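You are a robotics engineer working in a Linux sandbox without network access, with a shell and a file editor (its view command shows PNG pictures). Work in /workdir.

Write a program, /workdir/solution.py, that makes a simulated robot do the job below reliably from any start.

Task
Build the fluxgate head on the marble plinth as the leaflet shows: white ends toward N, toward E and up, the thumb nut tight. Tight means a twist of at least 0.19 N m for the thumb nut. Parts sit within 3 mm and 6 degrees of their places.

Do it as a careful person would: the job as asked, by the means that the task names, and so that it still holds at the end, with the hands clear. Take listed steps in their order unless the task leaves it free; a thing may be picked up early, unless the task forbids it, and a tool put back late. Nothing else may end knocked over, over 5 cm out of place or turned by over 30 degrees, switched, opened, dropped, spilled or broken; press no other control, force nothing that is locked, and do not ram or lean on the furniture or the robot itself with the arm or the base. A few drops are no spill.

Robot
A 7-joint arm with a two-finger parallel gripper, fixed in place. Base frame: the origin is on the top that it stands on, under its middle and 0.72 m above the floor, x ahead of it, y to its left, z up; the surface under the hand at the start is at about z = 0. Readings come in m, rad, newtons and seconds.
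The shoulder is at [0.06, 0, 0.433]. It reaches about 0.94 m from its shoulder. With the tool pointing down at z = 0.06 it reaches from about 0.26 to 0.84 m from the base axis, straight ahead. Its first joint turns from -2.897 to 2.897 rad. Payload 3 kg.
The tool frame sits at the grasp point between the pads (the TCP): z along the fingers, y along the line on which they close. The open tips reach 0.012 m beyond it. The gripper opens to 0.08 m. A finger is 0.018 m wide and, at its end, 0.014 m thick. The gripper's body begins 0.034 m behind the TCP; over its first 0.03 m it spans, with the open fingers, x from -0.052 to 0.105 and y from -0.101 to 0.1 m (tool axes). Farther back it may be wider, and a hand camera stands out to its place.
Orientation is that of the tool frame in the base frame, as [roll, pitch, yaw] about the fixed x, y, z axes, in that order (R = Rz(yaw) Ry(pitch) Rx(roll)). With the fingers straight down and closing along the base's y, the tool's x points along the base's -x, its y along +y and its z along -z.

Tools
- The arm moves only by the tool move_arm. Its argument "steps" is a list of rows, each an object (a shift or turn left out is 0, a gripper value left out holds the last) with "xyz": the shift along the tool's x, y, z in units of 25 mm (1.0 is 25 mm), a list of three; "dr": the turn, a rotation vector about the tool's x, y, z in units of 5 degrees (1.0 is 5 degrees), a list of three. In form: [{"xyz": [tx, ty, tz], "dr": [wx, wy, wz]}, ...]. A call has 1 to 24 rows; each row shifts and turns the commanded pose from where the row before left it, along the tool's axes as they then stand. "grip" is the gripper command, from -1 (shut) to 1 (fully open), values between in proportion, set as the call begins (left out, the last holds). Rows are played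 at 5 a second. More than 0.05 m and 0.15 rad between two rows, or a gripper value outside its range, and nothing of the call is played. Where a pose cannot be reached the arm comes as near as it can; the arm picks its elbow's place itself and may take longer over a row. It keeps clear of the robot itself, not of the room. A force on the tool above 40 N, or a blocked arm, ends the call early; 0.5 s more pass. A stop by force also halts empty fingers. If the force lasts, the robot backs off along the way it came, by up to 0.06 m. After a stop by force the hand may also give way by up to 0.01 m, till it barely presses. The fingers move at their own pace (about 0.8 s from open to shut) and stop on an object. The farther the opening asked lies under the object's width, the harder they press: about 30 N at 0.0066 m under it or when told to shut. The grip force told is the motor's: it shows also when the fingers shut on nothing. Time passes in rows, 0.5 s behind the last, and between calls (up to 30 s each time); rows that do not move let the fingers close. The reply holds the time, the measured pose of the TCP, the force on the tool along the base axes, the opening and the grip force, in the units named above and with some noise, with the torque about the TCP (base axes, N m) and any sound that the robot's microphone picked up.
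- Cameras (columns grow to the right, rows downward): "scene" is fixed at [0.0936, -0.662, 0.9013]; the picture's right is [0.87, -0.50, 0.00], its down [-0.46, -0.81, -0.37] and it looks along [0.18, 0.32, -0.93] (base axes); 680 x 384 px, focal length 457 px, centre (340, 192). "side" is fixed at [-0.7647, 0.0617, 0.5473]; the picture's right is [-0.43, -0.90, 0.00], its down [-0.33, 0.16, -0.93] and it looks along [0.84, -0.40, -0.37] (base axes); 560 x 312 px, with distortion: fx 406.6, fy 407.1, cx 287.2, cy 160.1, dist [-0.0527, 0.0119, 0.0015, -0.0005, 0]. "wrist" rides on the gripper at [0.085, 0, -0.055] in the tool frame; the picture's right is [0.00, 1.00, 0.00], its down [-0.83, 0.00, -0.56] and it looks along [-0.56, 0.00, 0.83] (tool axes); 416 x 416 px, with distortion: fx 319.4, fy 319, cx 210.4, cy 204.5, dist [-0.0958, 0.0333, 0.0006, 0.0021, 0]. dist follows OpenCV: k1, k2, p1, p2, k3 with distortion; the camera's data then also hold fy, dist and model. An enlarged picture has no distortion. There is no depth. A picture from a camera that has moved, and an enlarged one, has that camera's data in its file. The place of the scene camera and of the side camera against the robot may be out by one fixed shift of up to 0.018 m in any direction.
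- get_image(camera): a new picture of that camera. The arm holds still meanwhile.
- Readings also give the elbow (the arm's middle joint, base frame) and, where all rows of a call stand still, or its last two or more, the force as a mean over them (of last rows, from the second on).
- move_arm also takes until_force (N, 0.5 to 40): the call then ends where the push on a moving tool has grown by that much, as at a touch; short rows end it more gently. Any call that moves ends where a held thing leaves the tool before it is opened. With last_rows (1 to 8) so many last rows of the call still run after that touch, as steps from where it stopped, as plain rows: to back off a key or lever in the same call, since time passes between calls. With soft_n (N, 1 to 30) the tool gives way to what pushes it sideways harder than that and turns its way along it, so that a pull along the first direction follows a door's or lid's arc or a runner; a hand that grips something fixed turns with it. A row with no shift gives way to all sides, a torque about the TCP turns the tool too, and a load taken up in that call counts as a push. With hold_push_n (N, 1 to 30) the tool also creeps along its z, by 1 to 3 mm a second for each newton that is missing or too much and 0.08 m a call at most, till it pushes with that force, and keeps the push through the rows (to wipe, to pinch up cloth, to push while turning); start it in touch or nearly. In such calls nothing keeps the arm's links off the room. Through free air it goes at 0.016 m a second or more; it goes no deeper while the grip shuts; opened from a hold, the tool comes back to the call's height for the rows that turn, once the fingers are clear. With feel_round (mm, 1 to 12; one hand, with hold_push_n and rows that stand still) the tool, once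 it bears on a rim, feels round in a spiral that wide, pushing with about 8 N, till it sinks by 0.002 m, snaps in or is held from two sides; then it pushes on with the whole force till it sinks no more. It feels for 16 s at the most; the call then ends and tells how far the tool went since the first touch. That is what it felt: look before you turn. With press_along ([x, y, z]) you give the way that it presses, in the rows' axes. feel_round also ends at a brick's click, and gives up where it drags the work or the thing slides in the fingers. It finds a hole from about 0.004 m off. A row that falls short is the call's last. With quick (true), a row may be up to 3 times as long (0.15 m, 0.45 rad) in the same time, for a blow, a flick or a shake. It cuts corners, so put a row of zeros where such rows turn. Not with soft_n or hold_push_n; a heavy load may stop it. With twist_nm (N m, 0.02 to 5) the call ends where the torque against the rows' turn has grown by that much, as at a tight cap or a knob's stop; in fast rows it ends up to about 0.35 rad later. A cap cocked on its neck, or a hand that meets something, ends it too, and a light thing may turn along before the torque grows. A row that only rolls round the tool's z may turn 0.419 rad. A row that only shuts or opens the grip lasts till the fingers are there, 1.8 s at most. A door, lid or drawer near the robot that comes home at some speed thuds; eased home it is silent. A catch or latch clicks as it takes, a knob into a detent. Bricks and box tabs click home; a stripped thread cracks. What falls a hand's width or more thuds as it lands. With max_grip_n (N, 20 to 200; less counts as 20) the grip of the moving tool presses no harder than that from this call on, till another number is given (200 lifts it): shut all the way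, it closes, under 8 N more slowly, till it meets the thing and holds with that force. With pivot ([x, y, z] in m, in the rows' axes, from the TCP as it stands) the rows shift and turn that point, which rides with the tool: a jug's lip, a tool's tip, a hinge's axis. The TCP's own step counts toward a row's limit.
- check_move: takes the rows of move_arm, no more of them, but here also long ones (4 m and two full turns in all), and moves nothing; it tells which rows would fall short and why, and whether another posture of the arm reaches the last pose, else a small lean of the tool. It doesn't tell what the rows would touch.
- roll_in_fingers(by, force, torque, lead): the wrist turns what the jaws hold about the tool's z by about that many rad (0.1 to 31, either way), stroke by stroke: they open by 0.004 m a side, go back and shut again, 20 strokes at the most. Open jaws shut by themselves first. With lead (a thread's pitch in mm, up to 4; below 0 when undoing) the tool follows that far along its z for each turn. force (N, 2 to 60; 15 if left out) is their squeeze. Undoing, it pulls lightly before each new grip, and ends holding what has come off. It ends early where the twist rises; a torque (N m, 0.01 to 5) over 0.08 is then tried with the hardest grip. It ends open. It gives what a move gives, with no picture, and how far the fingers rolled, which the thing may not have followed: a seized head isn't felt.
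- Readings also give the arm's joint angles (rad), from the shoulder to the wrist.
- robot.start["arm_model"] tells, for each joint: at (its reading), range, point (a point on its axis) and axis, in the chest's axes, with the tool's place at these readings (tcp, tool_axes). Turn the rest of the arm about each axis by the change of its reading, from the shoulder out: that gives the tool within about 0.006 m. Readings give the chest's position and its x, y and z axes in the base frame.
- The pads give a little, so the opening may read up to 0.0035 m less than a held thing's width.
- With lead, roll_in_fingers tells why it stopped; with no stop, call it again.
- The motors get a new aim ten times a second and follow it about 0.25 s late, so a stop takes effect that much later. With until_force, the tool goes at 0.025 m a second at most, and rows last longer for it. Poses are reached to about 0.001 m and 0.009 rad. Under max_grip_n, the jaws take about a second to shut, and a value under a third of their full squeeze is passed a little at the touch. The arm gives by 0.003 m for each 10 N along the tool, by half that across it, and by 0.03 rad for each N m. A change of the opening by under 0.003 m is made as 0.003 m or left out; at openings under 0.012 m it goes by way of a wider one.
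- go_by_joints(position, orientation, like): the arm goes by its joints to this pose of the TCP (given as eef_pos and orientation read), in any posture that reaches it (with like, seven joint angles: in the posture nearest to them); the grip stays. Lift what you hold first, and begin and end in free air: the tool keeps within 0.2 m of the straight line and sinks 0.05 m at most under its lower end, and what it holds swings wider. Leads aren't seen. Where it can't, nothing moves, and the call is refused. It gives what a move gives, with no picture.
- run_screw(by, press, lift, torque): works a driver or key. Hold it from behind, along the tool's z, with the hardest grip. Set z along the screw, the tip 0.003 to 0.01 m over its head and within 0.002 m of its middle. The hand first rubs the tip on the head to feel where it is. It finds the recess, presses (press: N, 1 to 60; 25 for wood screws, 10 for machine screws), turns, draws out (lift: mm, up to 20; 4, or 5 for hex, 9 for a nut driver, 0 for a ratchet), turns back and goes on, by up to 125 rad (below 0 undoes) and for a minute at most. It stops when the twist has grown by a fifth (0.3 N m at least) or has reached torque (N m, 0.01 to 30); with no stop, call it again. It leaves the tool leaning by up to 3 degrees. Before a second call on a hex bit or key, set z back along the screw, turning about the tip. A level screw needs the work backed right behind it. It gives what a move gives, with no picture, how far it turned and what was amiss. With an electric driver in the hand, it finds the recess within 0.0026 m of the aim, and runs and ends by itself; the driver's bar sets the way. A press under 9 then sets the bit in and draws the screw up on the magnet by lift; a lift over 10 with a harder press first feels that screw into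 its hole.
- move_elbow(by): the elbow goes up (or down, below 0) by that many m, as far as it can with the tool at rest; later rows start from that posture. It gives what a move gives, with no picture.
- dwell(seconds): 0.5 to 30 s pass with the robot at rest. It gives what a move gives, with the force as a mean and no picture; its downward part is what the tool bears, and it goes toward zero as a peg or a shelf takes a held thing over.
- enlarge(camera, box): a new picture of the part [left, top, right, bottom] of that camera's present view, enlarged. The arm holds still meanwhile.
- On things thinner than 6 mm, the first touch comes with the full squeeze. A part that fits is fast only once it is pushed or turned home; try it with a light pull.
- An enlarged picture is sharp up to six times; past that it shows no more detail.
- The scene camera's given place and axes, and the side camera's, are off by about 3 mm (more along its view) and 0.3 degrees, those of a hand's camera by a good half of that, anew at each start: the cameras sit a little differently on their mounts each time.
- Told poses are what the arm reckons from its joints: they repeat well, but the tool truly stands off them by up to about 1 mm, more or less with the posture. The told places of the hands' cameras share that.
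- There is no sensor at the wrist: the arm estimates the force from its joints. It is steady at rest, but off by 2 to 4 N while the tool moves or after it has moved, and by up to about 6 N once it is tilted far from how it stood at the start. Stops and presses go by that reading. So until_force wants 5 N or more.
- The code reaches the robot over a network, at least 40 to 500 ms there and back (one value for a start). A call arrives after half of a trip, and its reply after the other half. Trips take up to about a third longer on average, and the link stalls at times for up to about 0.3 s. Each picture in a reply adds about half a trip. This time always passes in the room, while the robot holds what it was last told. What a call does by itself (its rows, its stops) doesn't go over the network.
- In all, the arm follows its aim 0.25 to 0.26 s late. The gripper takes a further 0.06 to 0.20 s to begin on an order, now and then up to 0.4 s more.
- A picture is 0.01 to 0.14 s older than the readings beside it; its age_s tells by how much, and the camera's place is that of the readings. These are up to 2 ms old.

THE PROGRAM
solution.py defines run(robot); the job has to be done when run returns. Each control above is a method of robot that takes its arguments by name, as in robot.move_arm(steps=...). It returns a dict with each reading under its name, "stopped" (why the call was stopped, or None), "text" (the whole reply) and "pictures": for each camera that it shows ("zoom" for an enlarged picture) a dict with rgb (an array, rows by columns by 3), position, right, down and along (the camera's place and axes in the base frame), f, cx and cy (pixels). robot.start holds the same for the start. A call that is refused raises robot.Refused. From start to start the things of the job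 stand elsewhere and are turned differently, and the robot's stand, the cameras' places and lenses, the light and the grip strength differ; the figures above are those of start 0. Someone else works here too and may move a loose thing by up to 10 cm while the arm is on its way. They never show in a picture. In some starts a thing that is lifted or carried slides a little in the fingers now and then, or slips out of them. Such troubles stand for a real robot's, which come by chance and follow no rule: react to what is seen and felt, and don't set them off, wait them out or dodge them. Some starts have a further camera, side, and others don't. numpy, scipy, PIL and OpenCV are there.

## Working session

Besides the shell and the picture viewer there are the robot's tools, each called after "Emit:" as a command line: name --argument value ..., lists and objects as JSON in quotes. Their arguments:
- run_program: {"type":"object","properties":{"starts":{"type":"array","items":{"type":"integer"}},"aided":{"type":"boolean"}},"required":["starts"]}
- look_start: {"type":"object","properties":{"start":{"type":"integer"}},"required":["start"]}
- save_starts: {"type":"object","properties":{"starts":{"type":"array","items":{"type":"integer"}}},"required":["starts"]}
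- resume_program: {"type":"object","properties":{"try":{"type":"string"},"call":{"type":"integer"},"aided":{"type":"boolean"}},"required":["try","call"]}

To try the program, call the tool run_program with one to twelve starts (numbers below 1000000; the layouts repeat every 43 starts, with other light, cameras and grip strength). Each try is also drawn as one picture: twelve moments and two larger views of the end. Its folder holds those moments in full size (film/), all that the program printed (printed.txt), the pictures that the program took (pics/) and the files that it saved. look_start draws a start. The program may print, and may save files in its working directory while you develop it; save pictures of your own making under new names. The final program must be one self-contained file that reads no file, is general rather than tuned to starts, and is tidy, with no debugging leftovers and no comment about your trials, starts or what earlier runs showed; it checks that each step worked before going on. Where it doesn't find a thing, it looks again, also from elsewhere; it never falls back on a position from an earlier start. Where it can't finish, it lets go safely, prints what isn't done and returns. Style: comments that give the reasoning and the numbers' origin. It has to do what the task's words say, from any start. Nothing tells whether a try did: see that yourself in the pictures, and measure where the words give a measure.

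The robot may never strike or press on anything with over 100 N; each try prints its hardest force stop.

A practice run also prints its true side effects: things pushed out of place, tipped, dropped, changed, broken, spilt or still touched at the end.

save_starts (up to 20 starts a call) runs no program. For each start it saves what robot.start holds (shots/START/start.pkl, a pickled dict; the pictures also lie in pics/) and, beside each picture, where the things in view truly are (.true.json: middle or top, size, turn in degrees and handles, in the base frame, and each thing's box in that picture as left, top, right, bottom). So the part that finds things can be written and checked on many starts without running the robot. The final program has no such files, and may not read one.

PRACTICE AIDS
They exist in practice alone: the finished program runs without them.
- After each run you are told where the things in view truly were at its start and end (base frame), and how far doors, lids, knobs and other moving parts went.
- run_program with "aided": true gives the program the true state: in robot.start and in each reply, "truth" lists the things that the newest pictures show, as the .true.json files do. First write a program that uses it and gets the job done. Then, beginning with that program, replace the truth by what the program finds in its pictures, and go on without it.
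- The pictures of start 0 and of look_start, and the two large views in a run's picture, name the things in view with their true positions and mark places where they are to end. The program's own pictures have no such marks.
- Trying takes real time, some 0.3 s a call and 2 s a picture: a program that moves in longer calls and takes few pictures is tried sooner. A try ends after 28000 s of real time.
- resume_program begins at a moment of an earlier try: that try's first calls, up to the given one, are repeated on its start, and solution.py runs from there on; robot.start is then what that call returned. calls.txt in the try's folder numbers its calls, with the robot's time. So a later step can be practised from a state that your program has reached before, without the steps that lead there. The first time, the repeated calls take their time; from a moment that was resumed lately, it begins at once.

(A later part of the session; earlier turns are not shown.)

View /workdir/pics/v.png

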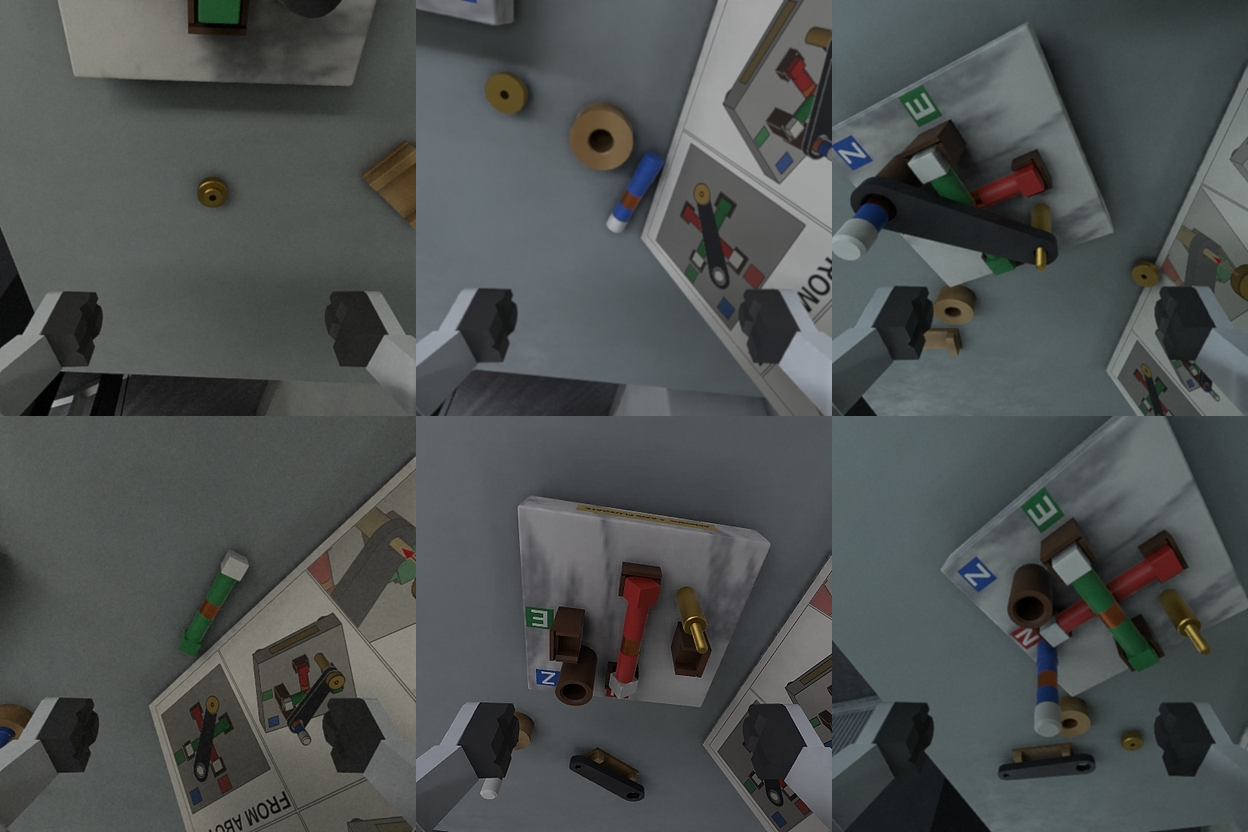

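```bash
cd /workdir; ls; wc -l src/*.py dev/*.py; cat build.sh; cat src/a_shapes.py
```

```text
build.sh
dev
pics
runs
sheet.py
shots
solution.py
src
start0
   376 src/a_shapes.py
   248 src/b_vision.py
   146 src/c_arm.py
   276 src/d_plan.py
   566 src/e_job.py
    37 dev/base.py
    16 dev/chk.py
    23 dev/drops.py
     8 dev/ed.py
   518 dev/exp_head.py
    64 dev/hooks.py
    10 dev/leaf.py
    53 dev/meas.py
    33 dev/meas2.py
    26 dev/meas3.py
    28 dev/ov.py
    13 dev/refit.py
    18 dev/slips.py
    16 dev/t_dense.py
    32 dev/t_find.py
    15 dev/t_gap.py
    15 dev/t_hand.py
    17 dev/t_leaf.py
    15 dev/t_leaf2.py
    11 dev/t_look.py
    17 dev/t_lying.py
    22 dev/t_plan.py
     9 dev/t_spot.py
     6 dev/t_wall.py
    20 dev/t_why.py
    97 dev/vis0.py
  2751 total
#!/bin/sh
# build.sh [dev files...]: concatenates the sources into solution.py
cd /workdir && cat src/*.py "$@" > solution.py && python -c "import solution"
"""Builds the fluxgate head on its marble plinth.

The leaflet's order is kept: red sensor (white end to N), green sensor (white
end to E), blue sensor (white end up), clamp strap, thumb nut.

Every thing has a small solid model. The scene camera tells roughly where a
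thing is; the hand's camera then fits the model's outline to a few tenths of a
millimetre. A held part and its seat are measured in the same pictures just
before it goes in, so errors of the camera's mount, of the arm's joints and of
the grip drop out. The same models keep the hand and the arm off the room.

Poses are 4x4 matrices in the base frame. Lengths are in m, but for the
models' own measures, which are in mm.
"""
import itertools
import math
import re
from collections import namedtuple
from contextlib import suppress
from functools import lru_cache

import cv2
import numpy as np
from numpy.linalg import inv, norm
from scipy.optimize import least_squares
from scipy.spatial import ConvexHull
from scipy.spatial.transform import Rotation

MM = 1e-3
DEG = np.pi / 180
UP = np.array([0.0, 0.0, 1.0])
SAME = np.eye(4)


class Setback(Exception):
    """A step did not work; the part can be tried again."""


class Misgrip(Setback):
    """The part has to be laid down and taken anew."""


# ---------------------------------------------------------------- poses

def frame(shift=(0, 0, 0), turn=(0, 0, 0)):
    pose = np.eye(4)
    pose[:3, :3] = cv2.Rodrigues(np.array(turn, float))[0]
    pose[:3, 3] = shift
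    return pose


def flat(x, y, yaw, z=0.0):
    return frame((x, y, z), (0, 0, yaw))


def apply(pose, points):
    return np.asarray(points, float) @ pose[:3, :3].T + pose[:3, 3]


def turn_of(pose):
    return Rotation.from_matrix(pose[:3, :3]).as_rotvec()


def yaw_of(pose):
    return np.arctan2(pose[1, 0], pose[0, 0])


def raised(pose, height):
    return frame(height * UP) @ pose


def backed(pose, distance):
    """The tool drawn back along its own z."""
    return pose @ frame(-distance * UP)


def angle(a, b):
    return np.arccos(np.clip(a @ b / (norm(a) * norm(b)), -1, 1))


def near(a, b, distance, turn=np.inf):
    return norm(a[:3, 3] - b[:3, 3]) < distance and norm(turn_of(inv(a) @ b)) < turn


def stations(path, step, turn=0.1):
    """Poses along straight legs through the path, no more than a step and a turn apart."""
    poses = []
    for start, end in zip(path, path[1:]):
        change = inv(start) @ end
        count = int(max(norm(change[:3, 3]) / step, norm(turn_of(change)) / turn)) + 1
        poses += [start @ frame(change[:3, 3] * k / count, turn_of(change) * k / count)
                  for k in range(1, count + 1)]
    return poses


def pointing_down(yaw, pitch=0.0, roll=0.0):
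    """Fingers down, tool x at the yaw. Pitch > 0 lifts the camera's side."""
    return (flat(0, 0, yaw) @ frame(turn=(np.pi, 0, 0))
            @ frame(turn=(0, pitch, 0)) @ frame(turn=(roll, 0, 0)))


# ---------------------------------------------------------------- models

# Each paint's colour as a multiple of the table's grey.
PAINTS = {
    'table': (1.0, 1.0, 1.0), 'marble': (1.3, 1.22, 1.22), 'white': (1.6, 1.5, 1.5),
    'red': (1.3, 0.3, 0.28), 'green': (0.3, 0.85, 0.45), 'blue': (0.3, 0.55, 1.25),
    'copper': (0.9, 0.4, 0.15), 'brown': (0.55, 0.35, 0.28), 'brass': (1.05, 0.8, 0.28),
    'wood': (1.15, 0.8, 0.45), 'black': (0.38, 0.36, 0.38), 'dark': (0.15, 0.12, 0.1),
    'robot': (0.5, 0.5, 0.5)}
PAINT = {name: index for index, name in enumerate(PAINTS)}
COLOURS = np.array(list(PAINTS.values()))


def box(xs, ys, zs):
    return np.array(list(itertools.product(xs, ys, zs)), float)


def ring(radius, z, count=40, x=0.0, y=0.0):
    a = np.arange(count) * 2 * np.pi / count
    return np.c_[x + radius * np.cos(a), y + radius * np.sin(a), np.full(count, z)]


def lathe(*profile, x=0.0, y=0.0):
    """The corners of a round body about a vertical axis, from (radius, z) pairs."""
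    return np.vstack([ring(r, z, x=x, y=y) for r, z in profile])


def quarters(points, count):
    return apply(flat(0, 0, count * np.pi / 2), points)


class Solid:
    """The convex hull of some corners, in one paint."""

    def __init__(self, corners, paint):
        self.corners = np.asarray(corners, float) * MM
        self.paint = PAINT[paint]
        hull = ConvexHull(self.corners)
        facets = hull.equations
        self.planes = facets[np.unique(facets.round(6), axis=0, return_index=True)[1]]
        edges = np.array([(tri[k - 1], tri[k - 2], i, j)
                          for i, (tri, beside) in enumerate(zip(hull.simplices, hull.neighbors))
                          for k, j in enumerate(beside)
                          if j > i and facets[i, :3] @ facets[j, :3] < 0.99999])
        self.edges = self.corners[edges[:, :2]]
        self.edge_normals = facets[edges[:, 2:], :3]
        self.middle = self.corners.mean(0)
        self.radius = norm(self.corners - self.middle, axis=1).max()

    def span(self, origin, rays):
        """How far along each ray it enters and leaves (inf, -inf for a miss)."""
        enter, leave = np.full(len(rays), np.inf), np.full(len(rays), -np.inf)
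        to = self.middle - origin
        close = np.flatnonzero(to @ to - (rays @ to) ** 2 < self.radius ** 2)
        slope = rays[close] @ self.planes[:, :3].T
        slope[np.abs(slope) < 1e-12] = 1e-12
        t = -(self.planes[:, :3] @ origin + self.planes[:, 3]) / slope
        first = np.where(slope < 0, t, -np.inf).max(1)
        last = np.where(slope > 0, t, np.inf).min(1)
        hit = (first < last) & (first > 0)
        enter[close[hit]], leave[close[hit]] = first[hit], last[hit]
        return enter, leave


class Shape:
    """Solids less holes. Marks are groups of (look, points) that tell it in a picture."""

    def __init__(self, solids, holes=(), marks=()):
        self.solids = [Solid(*s) for s in solids]
        self.holes = [Solid(*h) for h in holes]
        self.marks = [(look, np.asarray(points, float) * MM) for look, points in marks]
        self.corners = np.vstack([s.corners for s in self.solids])
        edges = np.vstack([s.edges for s in self.solids])
        skin = np.linspace(edges[:, 0], edges[:, 1], 12).reshape(-1, 3)
        self.skin = skin[np.unique((skin / 0.004).round(), axis=0, return_index=True)[1]]     # a point every 4 mm
        self.middle = (self.corners.min(0) + self.corners.max(0)) / 2
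        self.radius = norm(self.corners - self.middle, axis=1).max()


def cast(things, origin, rays):
    """Depth and paint of what each ray meets first, among (shape, pose) pairs."""
    depth, paint = np.full(len(rays), np.inf), np.full(len(rays), PAINT['table'])
    for shape, pose in things:
        start, ways = apply(inv(pose), origin), rays @ pose[:3, :3]
        holes = [(hole.paint, *hole.span(start, ways)) for hole in shape.holes]
        for solid in shape.solids:
            enter, leave = solid.span(start, ways)
            seen = np.full(len(rays), solid.paint)
            for lining, first, last in holes * 2:       # twice: one hole may lead into another
                inside = (enter >= first - 1e-7) & (enter < last)
                enter[inside], seen[inside] = last[inside], lining
            hit = (enter < leave) & (enter < depth)
            depth[hit], paint[hit] = enter[hit], seen[hit]
    return depth, paint


def clearance(things, points, radii=0.0, cap=0.05):
    """A lower bound of the gap between balls at the points and the things."""
    radii = np.broadcast_to(radii, len(points))
    gap = cap
    for shape, pose in things:
        local = apply(inv(pose), points)
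        close = norm(local - shape.middle, axis=1) - radii < shape.radius + gap
        local, sizes = local[close], radii[close]
        for solid in shape.solids if len(local) else ():
            close = norm(local - solid.middle, axis=1) - sizes < solid.radius + gap
            if close.any():
                outside = (local[close] @ solid.planes[:, :3].T + solid.planes[:, 3]).max(1)
                gap = min(gap, (outside - sizes[close]).min())
    return gap


# All measures below come from outlines fitted to enlarged pictures from many sides.

def make_plinth():
    """Origin on the table under its middle, x toward E, y toward N."""
    solids = [(box((-77.5, 77.5), (-77.5, 77.5), (11, 40)), 'marble'),
              (lathe((13, 40), (13, 75.5), x=34, y=34), 'brown'),
              (lathe((7, 40), (7, 76.6), (6.4, 77.2), x=-34, y=-34), 'brass'),
              (lathe((2.9, 77.2), (2.9, 98), (2, 99), x=-34, y=-34), 'brass'),
              (box((-10, 10), (58, 76), (39, 40.2)), 'red'),
              (box((56, 76), (-9, 9), (39, 40.2)), 'green'),
              (box((50, 70), (51, 69), (39, 40.2)), 'blue')]
    cradles = []
    for k, floor in enumerate((61.2, 44.2, 61.2, 44.2)):
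        top = floor + 8.8
        wall = np.vstack([box((34.1, 52.4), (8.3, 12.4), (floor, top - 1.6)),
                          box((34.1, 52.4), (9.9, 12.4), (top,))])
        for corners in (box((34.1, 52.4), (-12.4, 12.4), (40, floor)), wall, wall * (1, -1, 1),
                        box((48.4, 52.4), (-12.4, 12.4), (floor, top))):
            solids.append((quarters(corners, k), 'brown'))
        cradles.append(('brown', quarters(box((39, 48), (-8, 0, 8), (floor + 3,)), k)))
    label = box((-7, 7), (-7, 0, 7), (40,))
    marks = [('brown', ring(9, 70, 8, 34, 34))] + cradles + [
        ('brass', box((-34,), (-34,), (50, 60, 70, 77))),
        ('label red', label + (0, 67, 0)), ('label green', label + (66, 0, 0)),
        ('label blue', label + (60, 60, 0)),
        ('grey', np.vstack([ring(5, 40, 4), box((-66, 66), (-66, -40), (40,)),
                            box((-66, -40), (40, 66), (40,))]))]
    return Shape(solids, marks=marks)


def make_bar(colour):
    """A red or green sensor. Origin in its middle, x toward the white end, the marks on its top."""
    def tube(radius, start, end):
        return lathe((radius, start), (radius, end))[:, [2, 0, 1]]
    side = (-7.85, 7.85)
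    return Shape([(box((34, 48), side, side), 'white'), (box((-48, -34), side, side), colour),
                  (tube(7.05, 7, 34), colour), (tube(7.05, -34, -7), colour),
                  (tube(6.9, -7, 7), 'copper')],
                 marks=[('warm', box((-3, 0, 3), (-2, 2), (5.5,))),
                        (colour, box((12, 18, 24, 29), (-3, 0, 3), (5.5,))),
                        (colour, box((-12, -24, -34, -44), (-3, 0, 3), (5.5,))),
                        ('white', box((39, 44), (-3, 3), (6,))),
                        ('not ' + colour, box((-30, -15, 15, 30, 42), (-15, 15), (0,))),
                        ('not ' + colour, box((-60, 40), (-3, 3), (6,)))])


def make_rod():
    """The blue sensor. Origin in the middle of its foot, z toward the white end, the marks on its -x side."""
    return Shape([(lathe((6.5, 0), (8, 1.5), (8, 19), (7.15, 19.8)), 'blue'),
                  (lathe((7.15, 19.8), (7.15, 34)), 'blue'), (lathe((6.95, 34), (6.95, 48)), 'copper'),
                  (lathe((7.15, 48), (7.15, 62)), 'blue'),
                  (lathe((8, 62), (8, 74.2), (6.2, 76)), 'white')],
                 marks=[(look, box((-5.5,), (-2, 2), zs)) for look, zs in (
                     ('warm', (38, 41, 44)), ('blue', (4, 12, 20, 29)), ('blue', (53, 57)), ('white', (67, 72)),
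                     ('not blue', (-12, 68)))])


HOLE = 48.1     # the strap's holes from its middle: half the way from stud to socket


def make_strap():
    """Origin on its underside between the holes, x toward the wide hole."""
    body = np.vstack([lathe((15, 0), (15, 9), x=HOLE), lathe((11, 0), (11, 9), x=-HOLE)])
    holes = [(lathe(*profile, x=x), 'black') for x, r in ((HOLE, 8.65), (-HOLE, 3.5))
             for profile in (((r + 1.1, 9.01), (r, 7.9)), ((r, 7.91), (r, 1.09)),
                             ((r, 1.1), (r + 1.1, -0.01)))]
    inside = np.array([(x, y * (9 + x / 24), 7) for x in range(-40, 40, 10) for y in (-1, 0, 1)])
    beside = [np.array([(x, y * (18.5 + x / 24), 7) for x in range(-50, 51, 20)]) for y in (-1, 1)]
    return Shape([(body, 'black')], holes,
                 marks=[('black', [(0, 0, 7)]), ('black', inside), ('black', ring(11.5, 7, 8, HOLE)),
                        ('black', ring(7, 7, 8, -HOLE)), ('not black', beside[0]), ('not black', beside[1]),
                        ('not black', box((-66,), (-5, 5), (7,))), ('not black', box((70,), (-5, 5), (7,)))])


def make_nut():
    """Origin on its axis at the collar's face."""
    return Shape([(lathe((12.2, 4), (12.9, 4.7), (12.9, 12.3), (12.2, 13)), 'brass'), (lathe((8, 0), (8, 4)), 'brass')],
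                 [(lathe((3.05, -0.01), (3.05, 13.01)), 'dark')],
                 marks=[('brass', [(7, 0, 10)]), ('brass', ring(8, 10, 12)), ('not warm', ring(20, 8, 12))])


PLINTH = make_plinth()
PARTS = {'red sensor': make_bar('red'), 'green sensor': make_bar('green'), 'blue sensor': make_rod(),
         'clamp strap': make_strap(), 'thumb nut': make_nut()}

# The blue sensor stands 5 mm over the table in a wooden block, the strap lies 14 mm up on a rest.
BLOCK = Shape([(lathe((22, 0), (22, 20)), 'wood')], [(lathe((9, 5), (9, 20.01)), 'dark')],
              marks=[('wood', [(16, 0, 18)]), ('wood', ring(17, 17, 12)), ('not warm', ring(31, 10, 12)),
                     ('white', ring(3, 77, 4))])
REST = Shape([(box((-38, 38), (-20, 20), (0, 4)), 'wood')]
             + [(box((x - 4.7, x + 4.7), (-19.5, 19.5), (4, 14)), 'wood') for x in (-30, 30)])


def make_leaflet():
    """An A3 board that leans back over its foot. Origin under its middle, y to its back."""
    def face(across, upward):
        return box(across, (0,), (0,) * len(upward)) + np.outer(
            np.tile(upward, len(across)), (0, 0.458, 0.889)) + (0, -96.5, 0)
    # Two rows of four pictures on pale paper; the last one is a dark square.
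    marks = [('dim', face((147,), (62,))), ('dim', face((117, 177), (32, 62, 92))),
             ('pale', face(np.arange(-180, 181, 60), (8, 138))), ('dim', face(np.arange(-180, 181, 60), (-15,))),
             ('pale', face((-202,), (30, 60, 90, 170))), ('pale', face((200,), (30, 60, 90, 170, 200)))]
    for upward in (66, 196):
        marks.append(('dim', face((-163, -143, -60, -40, 37, 57, 137, 157), (upward - 8, upward + 8))))
        marks.append(('pale', face((-103, -3, 98), (upward - 35, upward, upward + 25))))
    return Shape([(np.vstack([box((-210, 210), (-97, 97), (0,)), box((-210, 210), (38, 45), (265,))]), 'white')],
                 marks=marks)


LEAFLET = make_leaflet()
# The wall runs along the table's back, no nearer than the leaflet's foot.
WALL = Shape([(box((-1500, 1500), (115, 400), (0, 1500)), 'table')])
# The arm's plate, its foot and first link, and the post behind them.
STAND = Shape([(box((-190, 152), (-152, 152), (68, 102)), 'robot'), (lathe((115, 0), (115, 68)), 'robot'),
               (lathe((105, 102), (75, 240), x=50), 'robot'), (lathe((75, 240), (85, 450), x=60), 'robot'),
               (lathe((40, 102), (40, 1000), x=-160, y=110), 'robot')])
TABLE = Shape([(box((-2000, 2000), (-2000, 2000), (-300, 0)), 'table')])

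# Where each part belongs, in the plinth's frame.
SEATS = {'red sensor': flat(0, 0, 90 * DEG, 0.0522), 'green sensor': flat(0, 0, 0, 0.0692),
         'blue sensor': flat(0.034, 0.034, 0, 0.044), 'clamp strap': flat(0, 0, 45 * DEG, 0.0772),
         'thumb nut': flat(-0.034, -0.034, 0, 0.0862)}
# The nut slides 7 mm down the stud's plain tip; the last 6 mm are M6 thread.
THREAD, PITCH = 6 * MM, 1 * MM

# The hand in the tool frame: its underside, its body (thicker toward the middle), the
# flange and the handle over it, the box on its back, the camera and the camera's stalk.
HAND_BOXES = [((-20, 20), (-98, 98), (-44, -34)), ((-21, 21), (-102, 102), (-100, -44)),
              ((-26, 26), (-65, 65), (-100, -46)), ((-31, 31), (-30, 30), (-105, -50)),
              ((-42, 42), (-42, 42), (-160, -105)), ((-28, 28), (-92, 92), (-142, -100)),
              ((-52, -30), (-18, 18), (-80, -38)), ((76, 106), (-14, 14), (-82, -46)),
              ((30, 85), (-6, 6), (-105, -70))]
TIP = 0.012     # the fingertips beyond the TCP


def finger_boxes(opening):
    """Both fingers: the 18 x 14 mm end with the pad, and the cranked shank."""
    half = opening / 2 / MM
    return [((-x, x), (side * (half + inner), side * (half + outer)), zs) for side in (-1, 1)
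            for x, inner, outer, zs in ((9, 0, 14, (-8, 12)), (10, 4, 20, (-20, -8)), (10.5, 6, 26, (-34, -20)))]


def skin(boxes, step):
    """Points on the boxes' faces, at most a step (mm) apart."""
    points = []
    for spans in boxes:
        grid = box(*[np.linspace(a, b, int(np.ceil(abs(b - a) / step)) + 1) for a, b in spans])
        points.append(grid[np.isclose(grid[:, :, None], np.array(spans)).any((1, 2))])
    return np.vstack(points) * MM


HAND_SKIN = np.vstack([skin(HAND_BOXES[:1], 6), skin(HAND_BOXES[1:], 12)])


@lru_cache(maxsize=None)
def finger_skin(opening):
    return skin(finger_boxes(opening), 4)


def hand_shape(opening):
    """What of the hand its own camera sees, drawn 1 mm fuller to be sure of what it hides."""
    return Shape([(box(*[(min(span) - 1, max(span) + 1) for span in spans]), 'robot')
                  for spans in HAND_BOXES[:2] + finger_boxes(opening)])
```

```bash
cd /workdir; cat src/d_plan.py
```

```text
# ---------------------------------------------------------------- planning

SHAPES = {'plinth': PLINTH, 'block': BLOCK, 'rest': REST, 'table': TABLE, **PARTS,
          'leaflet': LEAFLET, 'wall': WALL, 'stand': STAND}
FURNITURE = ('leaflet', 'wall')
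ROUND = ('blue sensor', 'thumb nut')        # about their z

HOVER = 0.075       # the camera has a part in the middle of its picture from this far back
POISE = 0.026       # from this far back the fingertips are just clear of any part
TRAVEL = 0.16       # the fingertips then pass 28 mm over the finished head
# How far over its seat each part is still 4 mm clear of what takes it.
ENTRY = {'red sensor': 0.013, 'green sensor': 0.013, 'blue sensor': 0.036, 'clamp strap': 0.047, 'thumb nut': 0.017}
FIRST_TURN = 1.5    # rad: the nut is turned so far onto its thread before the fingers first open

# How each part can lie on the bare table, the handiest way first.
ON_SIDE = frame(turn=(0, np.pi / 2, 0))
LIES = {'red sensor': [frame(0.008 * UP)], 'green sensor': [frame(0.008 * UP)],
        'blue sensor': [SAME, raised(ON_SIDE, 0.008)], 'clamp strap': [SAME], 'thumb nut': [SAME]}

Grip = namedtuple('Grip', 'cost tool opening width held')
Load = namedtuple('Load', 'name width held')        # held: the part's pose in the tool frame


def upright(name, pose):
    """Whether it is a round part on end, which is the same from all sides."""
    return name in ROUND and abs(pose[2, 2]) > 0.8


def holds(name, pose):
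    """Where the fingers can take a part: (cost, yaws, point, width, fingertips' level) in the base frame."""
    if upright(name, pose):
        # High on the rod, to end over its socket; on the nut's disc, to end over the strap.
        z, width, below = (0.066, 0.016, 0.011) if name == 'blue sensor' else (0.0085, 0.0258, 0.0055)
        point = apply(pose, z * UP)
        return [(0, np.arange(0, 360, 15) * DEG, point, width, point[2] - below)]
    if name == 'blue sensor':
        spots = [(abs(z - 66) / 15, (0, 0, z), 14.3 if 28 < z < 54 else 16, 6.5) for z in (66, 52, 38, 24, 10)]
    elif name == 'thumb nut':
        spots = [(0, (0, 0, 8.5), 25.8, 9)]
    elif name == 'clamp strap':
        # The strap ends on the green sensor, so no fingertip may stand out under it.
        # A deeper hold serves only to fetch it.
        spots = [(abs(x) / 15 + extra, (x, 0, 4.5), 26 + x / 12, below) for x in (0, -20, 20, -44, 44)
                 for extra, below in ((0, 3.7), (1, 10), (2, 16.5))]
    else:
        spots = [(abs(x) / 15, (x, 0, 0), 15.7 if abs(x) > 30 else 14.1, 6.5) for x in (0, -12, 12, -22, 22, -41, 41)]
    along = pose[:2, 2 if name in ROUND else 0]
    yaws = np.arctan2(along[1], along[0]) + np.array([0, np.pi])
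    points = apply(pose, np.array([spot[1] for spot in spots]) * MM)
    return [(cost, yaws, point, width * MM, point[2] - below * MM)
            for (cost, _, width, below), point in zip(spots, points)]


def both_ways(*degrees):
    return np.unique([degrees, np.negative(degrees)]) * DEG


def grips(name, pose, heading=0.0):
    """The ways to take a part, the plainest first, and of equals the one nearest to a heading.

    The hand may lean along the pads (pitch) or across them (roll). It may also come
    askew onto a long part, which then turns to the pads as they close.
    """
    def price(yaw, pitch, roll, skew):
        cost = (abs(pitch) / 15 + abs(roll) / 4 + abs(skew) / 10) / DEG
        if name in ROUND and pose[2, 2] < 0.5 and pointing_down(yaw, pitch)[:3, 2] @ pose[:3, 2] > -0.5:
            return cost + 6     # it has fallen over, and so held it cannot be stood up, only laid elsewhere
        return cost

    leans = list(itertools.product(both_ways(0, 6, 12, 24, 35, 45),
                                   both_ways(0, 8, 18, 28) if name == 'clamp strap' else both_ways(0, 8),
                                   both_ways(0) if upright(name, pose) else both_ways(0, 10, 20, 30, 45, 60)))
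    ways = [(cost + price(yaw, *lean), yaw, *lean, *hold)
            for cost, yaws, *hold in holds(name, pose) for yaw in yaws for lean in leans]
    for cost, yaw, pitch, roll, skew, point, width, level in sorted(
            ways, key=lambda way: way[0] - 0.07 * math.cos(way[1] - heading)):
        tool = pointing_down(yaw, pitch, roll)
        # 7 mm of air at each pad, but 3 mm in a roll, which takes the lower finger toward the table.
        opening = round(width / np.cos(skew) + 0.018 * abs(np.tan(skew)) + (0.006 if roll else 0.014), 3)
        way = tool[2, :3] * (1, 0, 1) / norm(tool[2, 0:3:2])            # upward, along the pads
        lowest = -np.abs(tool[2, :3]) @ (0.009, opening / 2 + 0.014, TIP)
        rise = (level - lowest - point[2]) / (way @ tool[2, :3])
        cover = np.abs(way) @ (0.009, 0, TIP) - rise                    # of the pads beyond the part's middle
        if 3 * MM < cover < 12 * MM and opening <= 0.08:
            tool[:3, 3] = point + tool[:3, :3] @ way * rise
            turned = frame(point) @ flat(0, 0, skew) @ frame(-point) @ tool
            yield Grip(cost, turned, opening, width, inv(tool) @ pose)


def spins(name):
    """The turns that leave a part's place as it is."""
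    return [flat(0, 0, yaw * DEG) for yaw in (range(0, 360, 15) if name in ROUND else (0,))]


class Planner:
    """Chooses grips and ways that the arm reaches and that touch nothing else."""

    def __init__(self, arm, places):
        self.arm, self.chain, self.places = arm, arm.chain, places

    def things(self, *but):
        return [(SHAPES[name], pose) for name, pose in self.places.items() if name not in but]

    def only(self, *names):
        return [(SHAPES[name], pose) for name, pose in self.places.items() if name in names]

    def hand_gap(self, tool, opening, name=None, load=None):
        """The room round the hand, less 3 mm for its body and 8 mm toward the furniture.

        The fingers may touch the named part. A load counts as part of the hand.
        """
        fingers, body = apply(tool, finger_skin(round(opening, 3))), apply(tool, HAND_SKIN)
        if load:
            fingers = np.vstack([fingers, apply(tool @ load.held, PARTS[load.name].skin)])
        gap = clearance(self.things(*FURNITURE), body, 0.003)
        if gap > 0:
            gap = clearance(self.only(*FURNITURE), np.vstack([fingers, body]), 0.008, gap)
        if gap > 0:
            gap = clearance(self.things(name, *FURNITURE), fingers, 0, gap)
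        return gap

    def arm_gap(self, joints):
        return clearance(self.only('table', *FURNITURE), *self.chain.balls(joints))

    def follow(self, path, opening, name=None, load=None):
        """The postures at a path's corners, or None if the arm cannot follow it freely.

        The elbow stays straight up unless a joint would then come near its limit.
        """
        if (not self.chain.spans(path[0]) or self.hand_gap(path[0], opening, name, load) <= 0
                or any(self.hand_gap(pose, opening, name, load) <= 0 for pose in stations(path, 0.015, 0.15))):
            return None
        best = 0.0, None
        for swivel in (0, 0.4, -0.4, 0.8, -0.8):
            joints, postures = self.chain.guess(path[0], swivel), []
            for pose in path:
                joints = self.chain.solve(pose, joints)
                if joints is None or self.arm_gap(joints) <= 0:
                    break
                postures.append(joints)
            else:
                slack = min(map(self.chain.slack, postures))
                if slack > best[0] + (0.05 if best[1] else 0):
                    best = slack, postures
            if best[0] > 0.12:
                break
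        return best[1]

    def aloft(self, pose, height=0.0):
        """The pose lifted to a height, and shifted to where the arm is neither folded nor stretched.

        The wrist is 0.21 m behind the TCP and 0.088 m nearer the base; the elbow
        has room to spare while it is 0.235 to 0.69 m from the shoulder.
        """
        pose = raised(pose, max(height - pose[2, 3], 0))
        *across, up = apply(pose, (0, 0, -0.21)) - self.chain.shoulder
        least, most = 0.088 + np.sqrt(np.maximum(np.square((0.235, 0.69)) - up ** 2, 0))
        return frame(np.r_[across, 0] * (np.clip(norm(across), least, most) / norm(across) - 1)) @ pose

    def approach(self, tool):
        """The way out from a grip for the empty hand, up to where it looks at the part."""
        return [tool, backed(tool, POISE), self.aloft(backed(tool, HOVER))]

    def lift(self, tool):
        """The way out with a part: straight up first, and farther from the block or the plinth, which have holes."""
        rise = 0.05 if tool[2, 3] > 0.045 else 0.02
        return [tool, raised(tool, rise), self.aloft(backed(raised(tool, rise), HOVER - rise))]

    def entrance(self, tool, name):
        """The way out from a berth, up to where the hand looks at it."""
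        return [tool, raised(tool, ENTRY[name]), self.aloft(raised(tool, ENTRY[name] + 0.05))]

    def strain(self, path, opening, name):
        """What it costs to have the tool at the start of a path and leave by it; None if that cannot be done."""
        postures = self.follow([*path, self.aloft(path[-1], TRAVEL)], opening, name)
        if postures is None:
            return None
        tight = max(0.0, 1 - min(map(self.chain.slack, postures)) / 0.3)
        return 2 * tight ** 3 + 2 * abs(postures[0][2]) + 0.1 * abs(postures[0][6] - self.arm.joints[6])

    def berths(self, load, place):
        """(cost, tool pose) for each free way of holding the load at a place, the cheapest first."""
        found = []
        for spin in spins(load.name):
            tool = place @ spin @ inv(load.held)
            if tool[2, 2] < -0.5:
                cost = self.strain(self.entrance(tool, load.name), load.width + 0.005, load.name)
                if cost is not None:
                    found.append((cost, tool))
        return sorted(found, key=lambda berth: berth[0])

    def seatings(self, load):
        """The berths at the load's seat. The nut has to lie on the tool's z, and the wrist needs room to turn it."""
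        seat = self.places['plinth'] @ SEATS[load.name]
        if load.name != 'thumb nut':
            return self.berths(load, seat)
        if load.held[2, 2] > -np.cos(4 * DEG) or norm(apply(load.held, 0.0085 * UP)[:2]) > 3 * MM:
            return []
        return [(cost, tool) for cost, tool in self.berths(load, seat)
                if self.follow([tool, tool @ flat(0, 0, FIRST_TURN)], load.width, load.name)]

    def effort(self, name, grip):
        """What it costs to take a grip and lift the part; None if that cannot be done."""
        def room(pose):
            points = apply(pose, PARTS[name].skin)
            return min(clearance(self.things(name, 'table', 'block', 'rest'), points),
                       clearance(self.only(*FURNITURE), points, 0.008))

        cost = self.strain(self.approach(grip.tool), grip.opening, name)
        if cost is None or room(grip.tool @ grip.held) < min(0.003, room(self.places[name]) - 1e-4):
            return None         # out of reach, or the part would turn into something
        if self.strain(self.lift(grip.tool), grip.width, name) is None:
            return None
        gap = clearance(self.things(name, 'table'), apply(grip.tool, HAND_SKIN))
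        return grip.cost + cost + max(0.0, 2 - gap / 0.01)      # under 20 mm of room count against it

    def choose(self, name, barred=()):
        """The best grip, or None. Having to lay the part down and grip it anew costs like a lean of 45 degrees."""
        best, seatable = (np.inf, None), {}
        for grip in grips(name, self.places[name], yaw_of(self.arm.pose)):
            if grip.cost > best[0] - 0.2:
                break
            key = tuple(np.round(grip.held[:3, 2:] if name in ROUND else grip.held[:3], 3).ravel())
            if any(near(grip.tool, tool, 0.004, 4 * DEG) for tool in barred) or (
                    seatable.get(key) == [] and grip.cost + 3 > best[0]):
                continue
            cost = self.effort(name, grip)
            if cost is None or cost > best[0]:
                continue
            if key not in seatable:
                seatable[key] = self.seatings(Load(name, grip.width, grip.held))
            cost += seatable[key][0][0] if seatable[key] else 3
            if cost < best[0]:
                best = cost, grip
        return best[1]

    def layby(self, load):
        """A berth on the bare table, if possible one from which a plain grip takes the load to its seat."""
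        name, here = load.name, self.arm.pose[:3, 3]
        # The table's top reaches well beyond this stretch in front of the leaflet, where the parts lie.
        spots = apply(self.places['leaflet'], box(np.arange(-0.25, 0.31, 0.04), np.arange(-0.44, -0.16, 0.04), (0,)))
        awkward = np.abs(norm(spots[:, :2] - self.chain.shoulder[:2], axis=1) - 0.48)
        spots = [spot for spot in spots[np.argsort(norm(spots - here, axis=1) + 2 * awkward)]
                 if clearance(self.things('table'), spot[None] + 0.01 * UP, cap=0.1) > PARTS[name].radius + 0.02]
        yaws = yaw_of(self.arm.pose @ load.held) + np.array([0, 30, -30, 60, -60, 90, -90, 140, -140]) * DEG
        found = []
        for lie, spot in itertools.product(LIES[name], spots[:20]):
            for yaw in yaws[:1] if upright(name, lie) else yaws:
                place = flat(*spot[:2], yaw) @ frame(-apply(lie, PARTS[name].middle) * (1, 1, 0)) @ lie
                # After a deep hold the fingertips reach the table first, and the part falls the last millimetres.
                tips = apply(place @ inv(load.held), finger_skin(round(load.width + 0.005, 3)))[:, 2].min()
                for _, tool in self.berths(load, raised(place, 0 if name in ROUND else max(0.0005 - tips, 0)))[:1]:
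                    _, plainest = next(itertools.groupby(grips(name, place), key=lambda grip: grip.cost))
                    if any(self.strain(self.approach(grip.tool), grip.opening, name) is not None
                           and self.seatings(Load(name, grip.width, grip.held)) for grip in plainest):
                        return tool
                    found.append(tool)
        if not found:
            raise Setback(f'there is no place to lay the {name} down')
        return found[0]

    def route(self, way, opening, name=None, load=None):
        """How to get to the outer end of a way: the pose to rise to, then the postures to swing through."""
        here = self.arm.pose
        hang = here[2, 3] - apply(here @ load.held, PARTS[name].corners)[:, 2].min() if load else 0
        for height in TRAVEL + max(hang - 0.02, 0) + np.array([0, 0.06, 0.12, 0.2]):
            up = self.aloft(here, height)
            start = self.chain.solve(up, self.arm.joints, slack=-0.2)       # the robot's own elbow may do better
            down = self.follow([*way, self.aloft(way[-1], height)], opening, name)
            if start is not None and down is not None and all(
                    min(self.hand_gap(self.chain.place(joints)[0], opening, name, load), self.arm_gap(joints)) > 0
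                    for joints in np.linspace(start, down[-1], 25)[1:]):
                return up, down[-1], down[-2]
        raise Setback('there is no free way for the arm')
```

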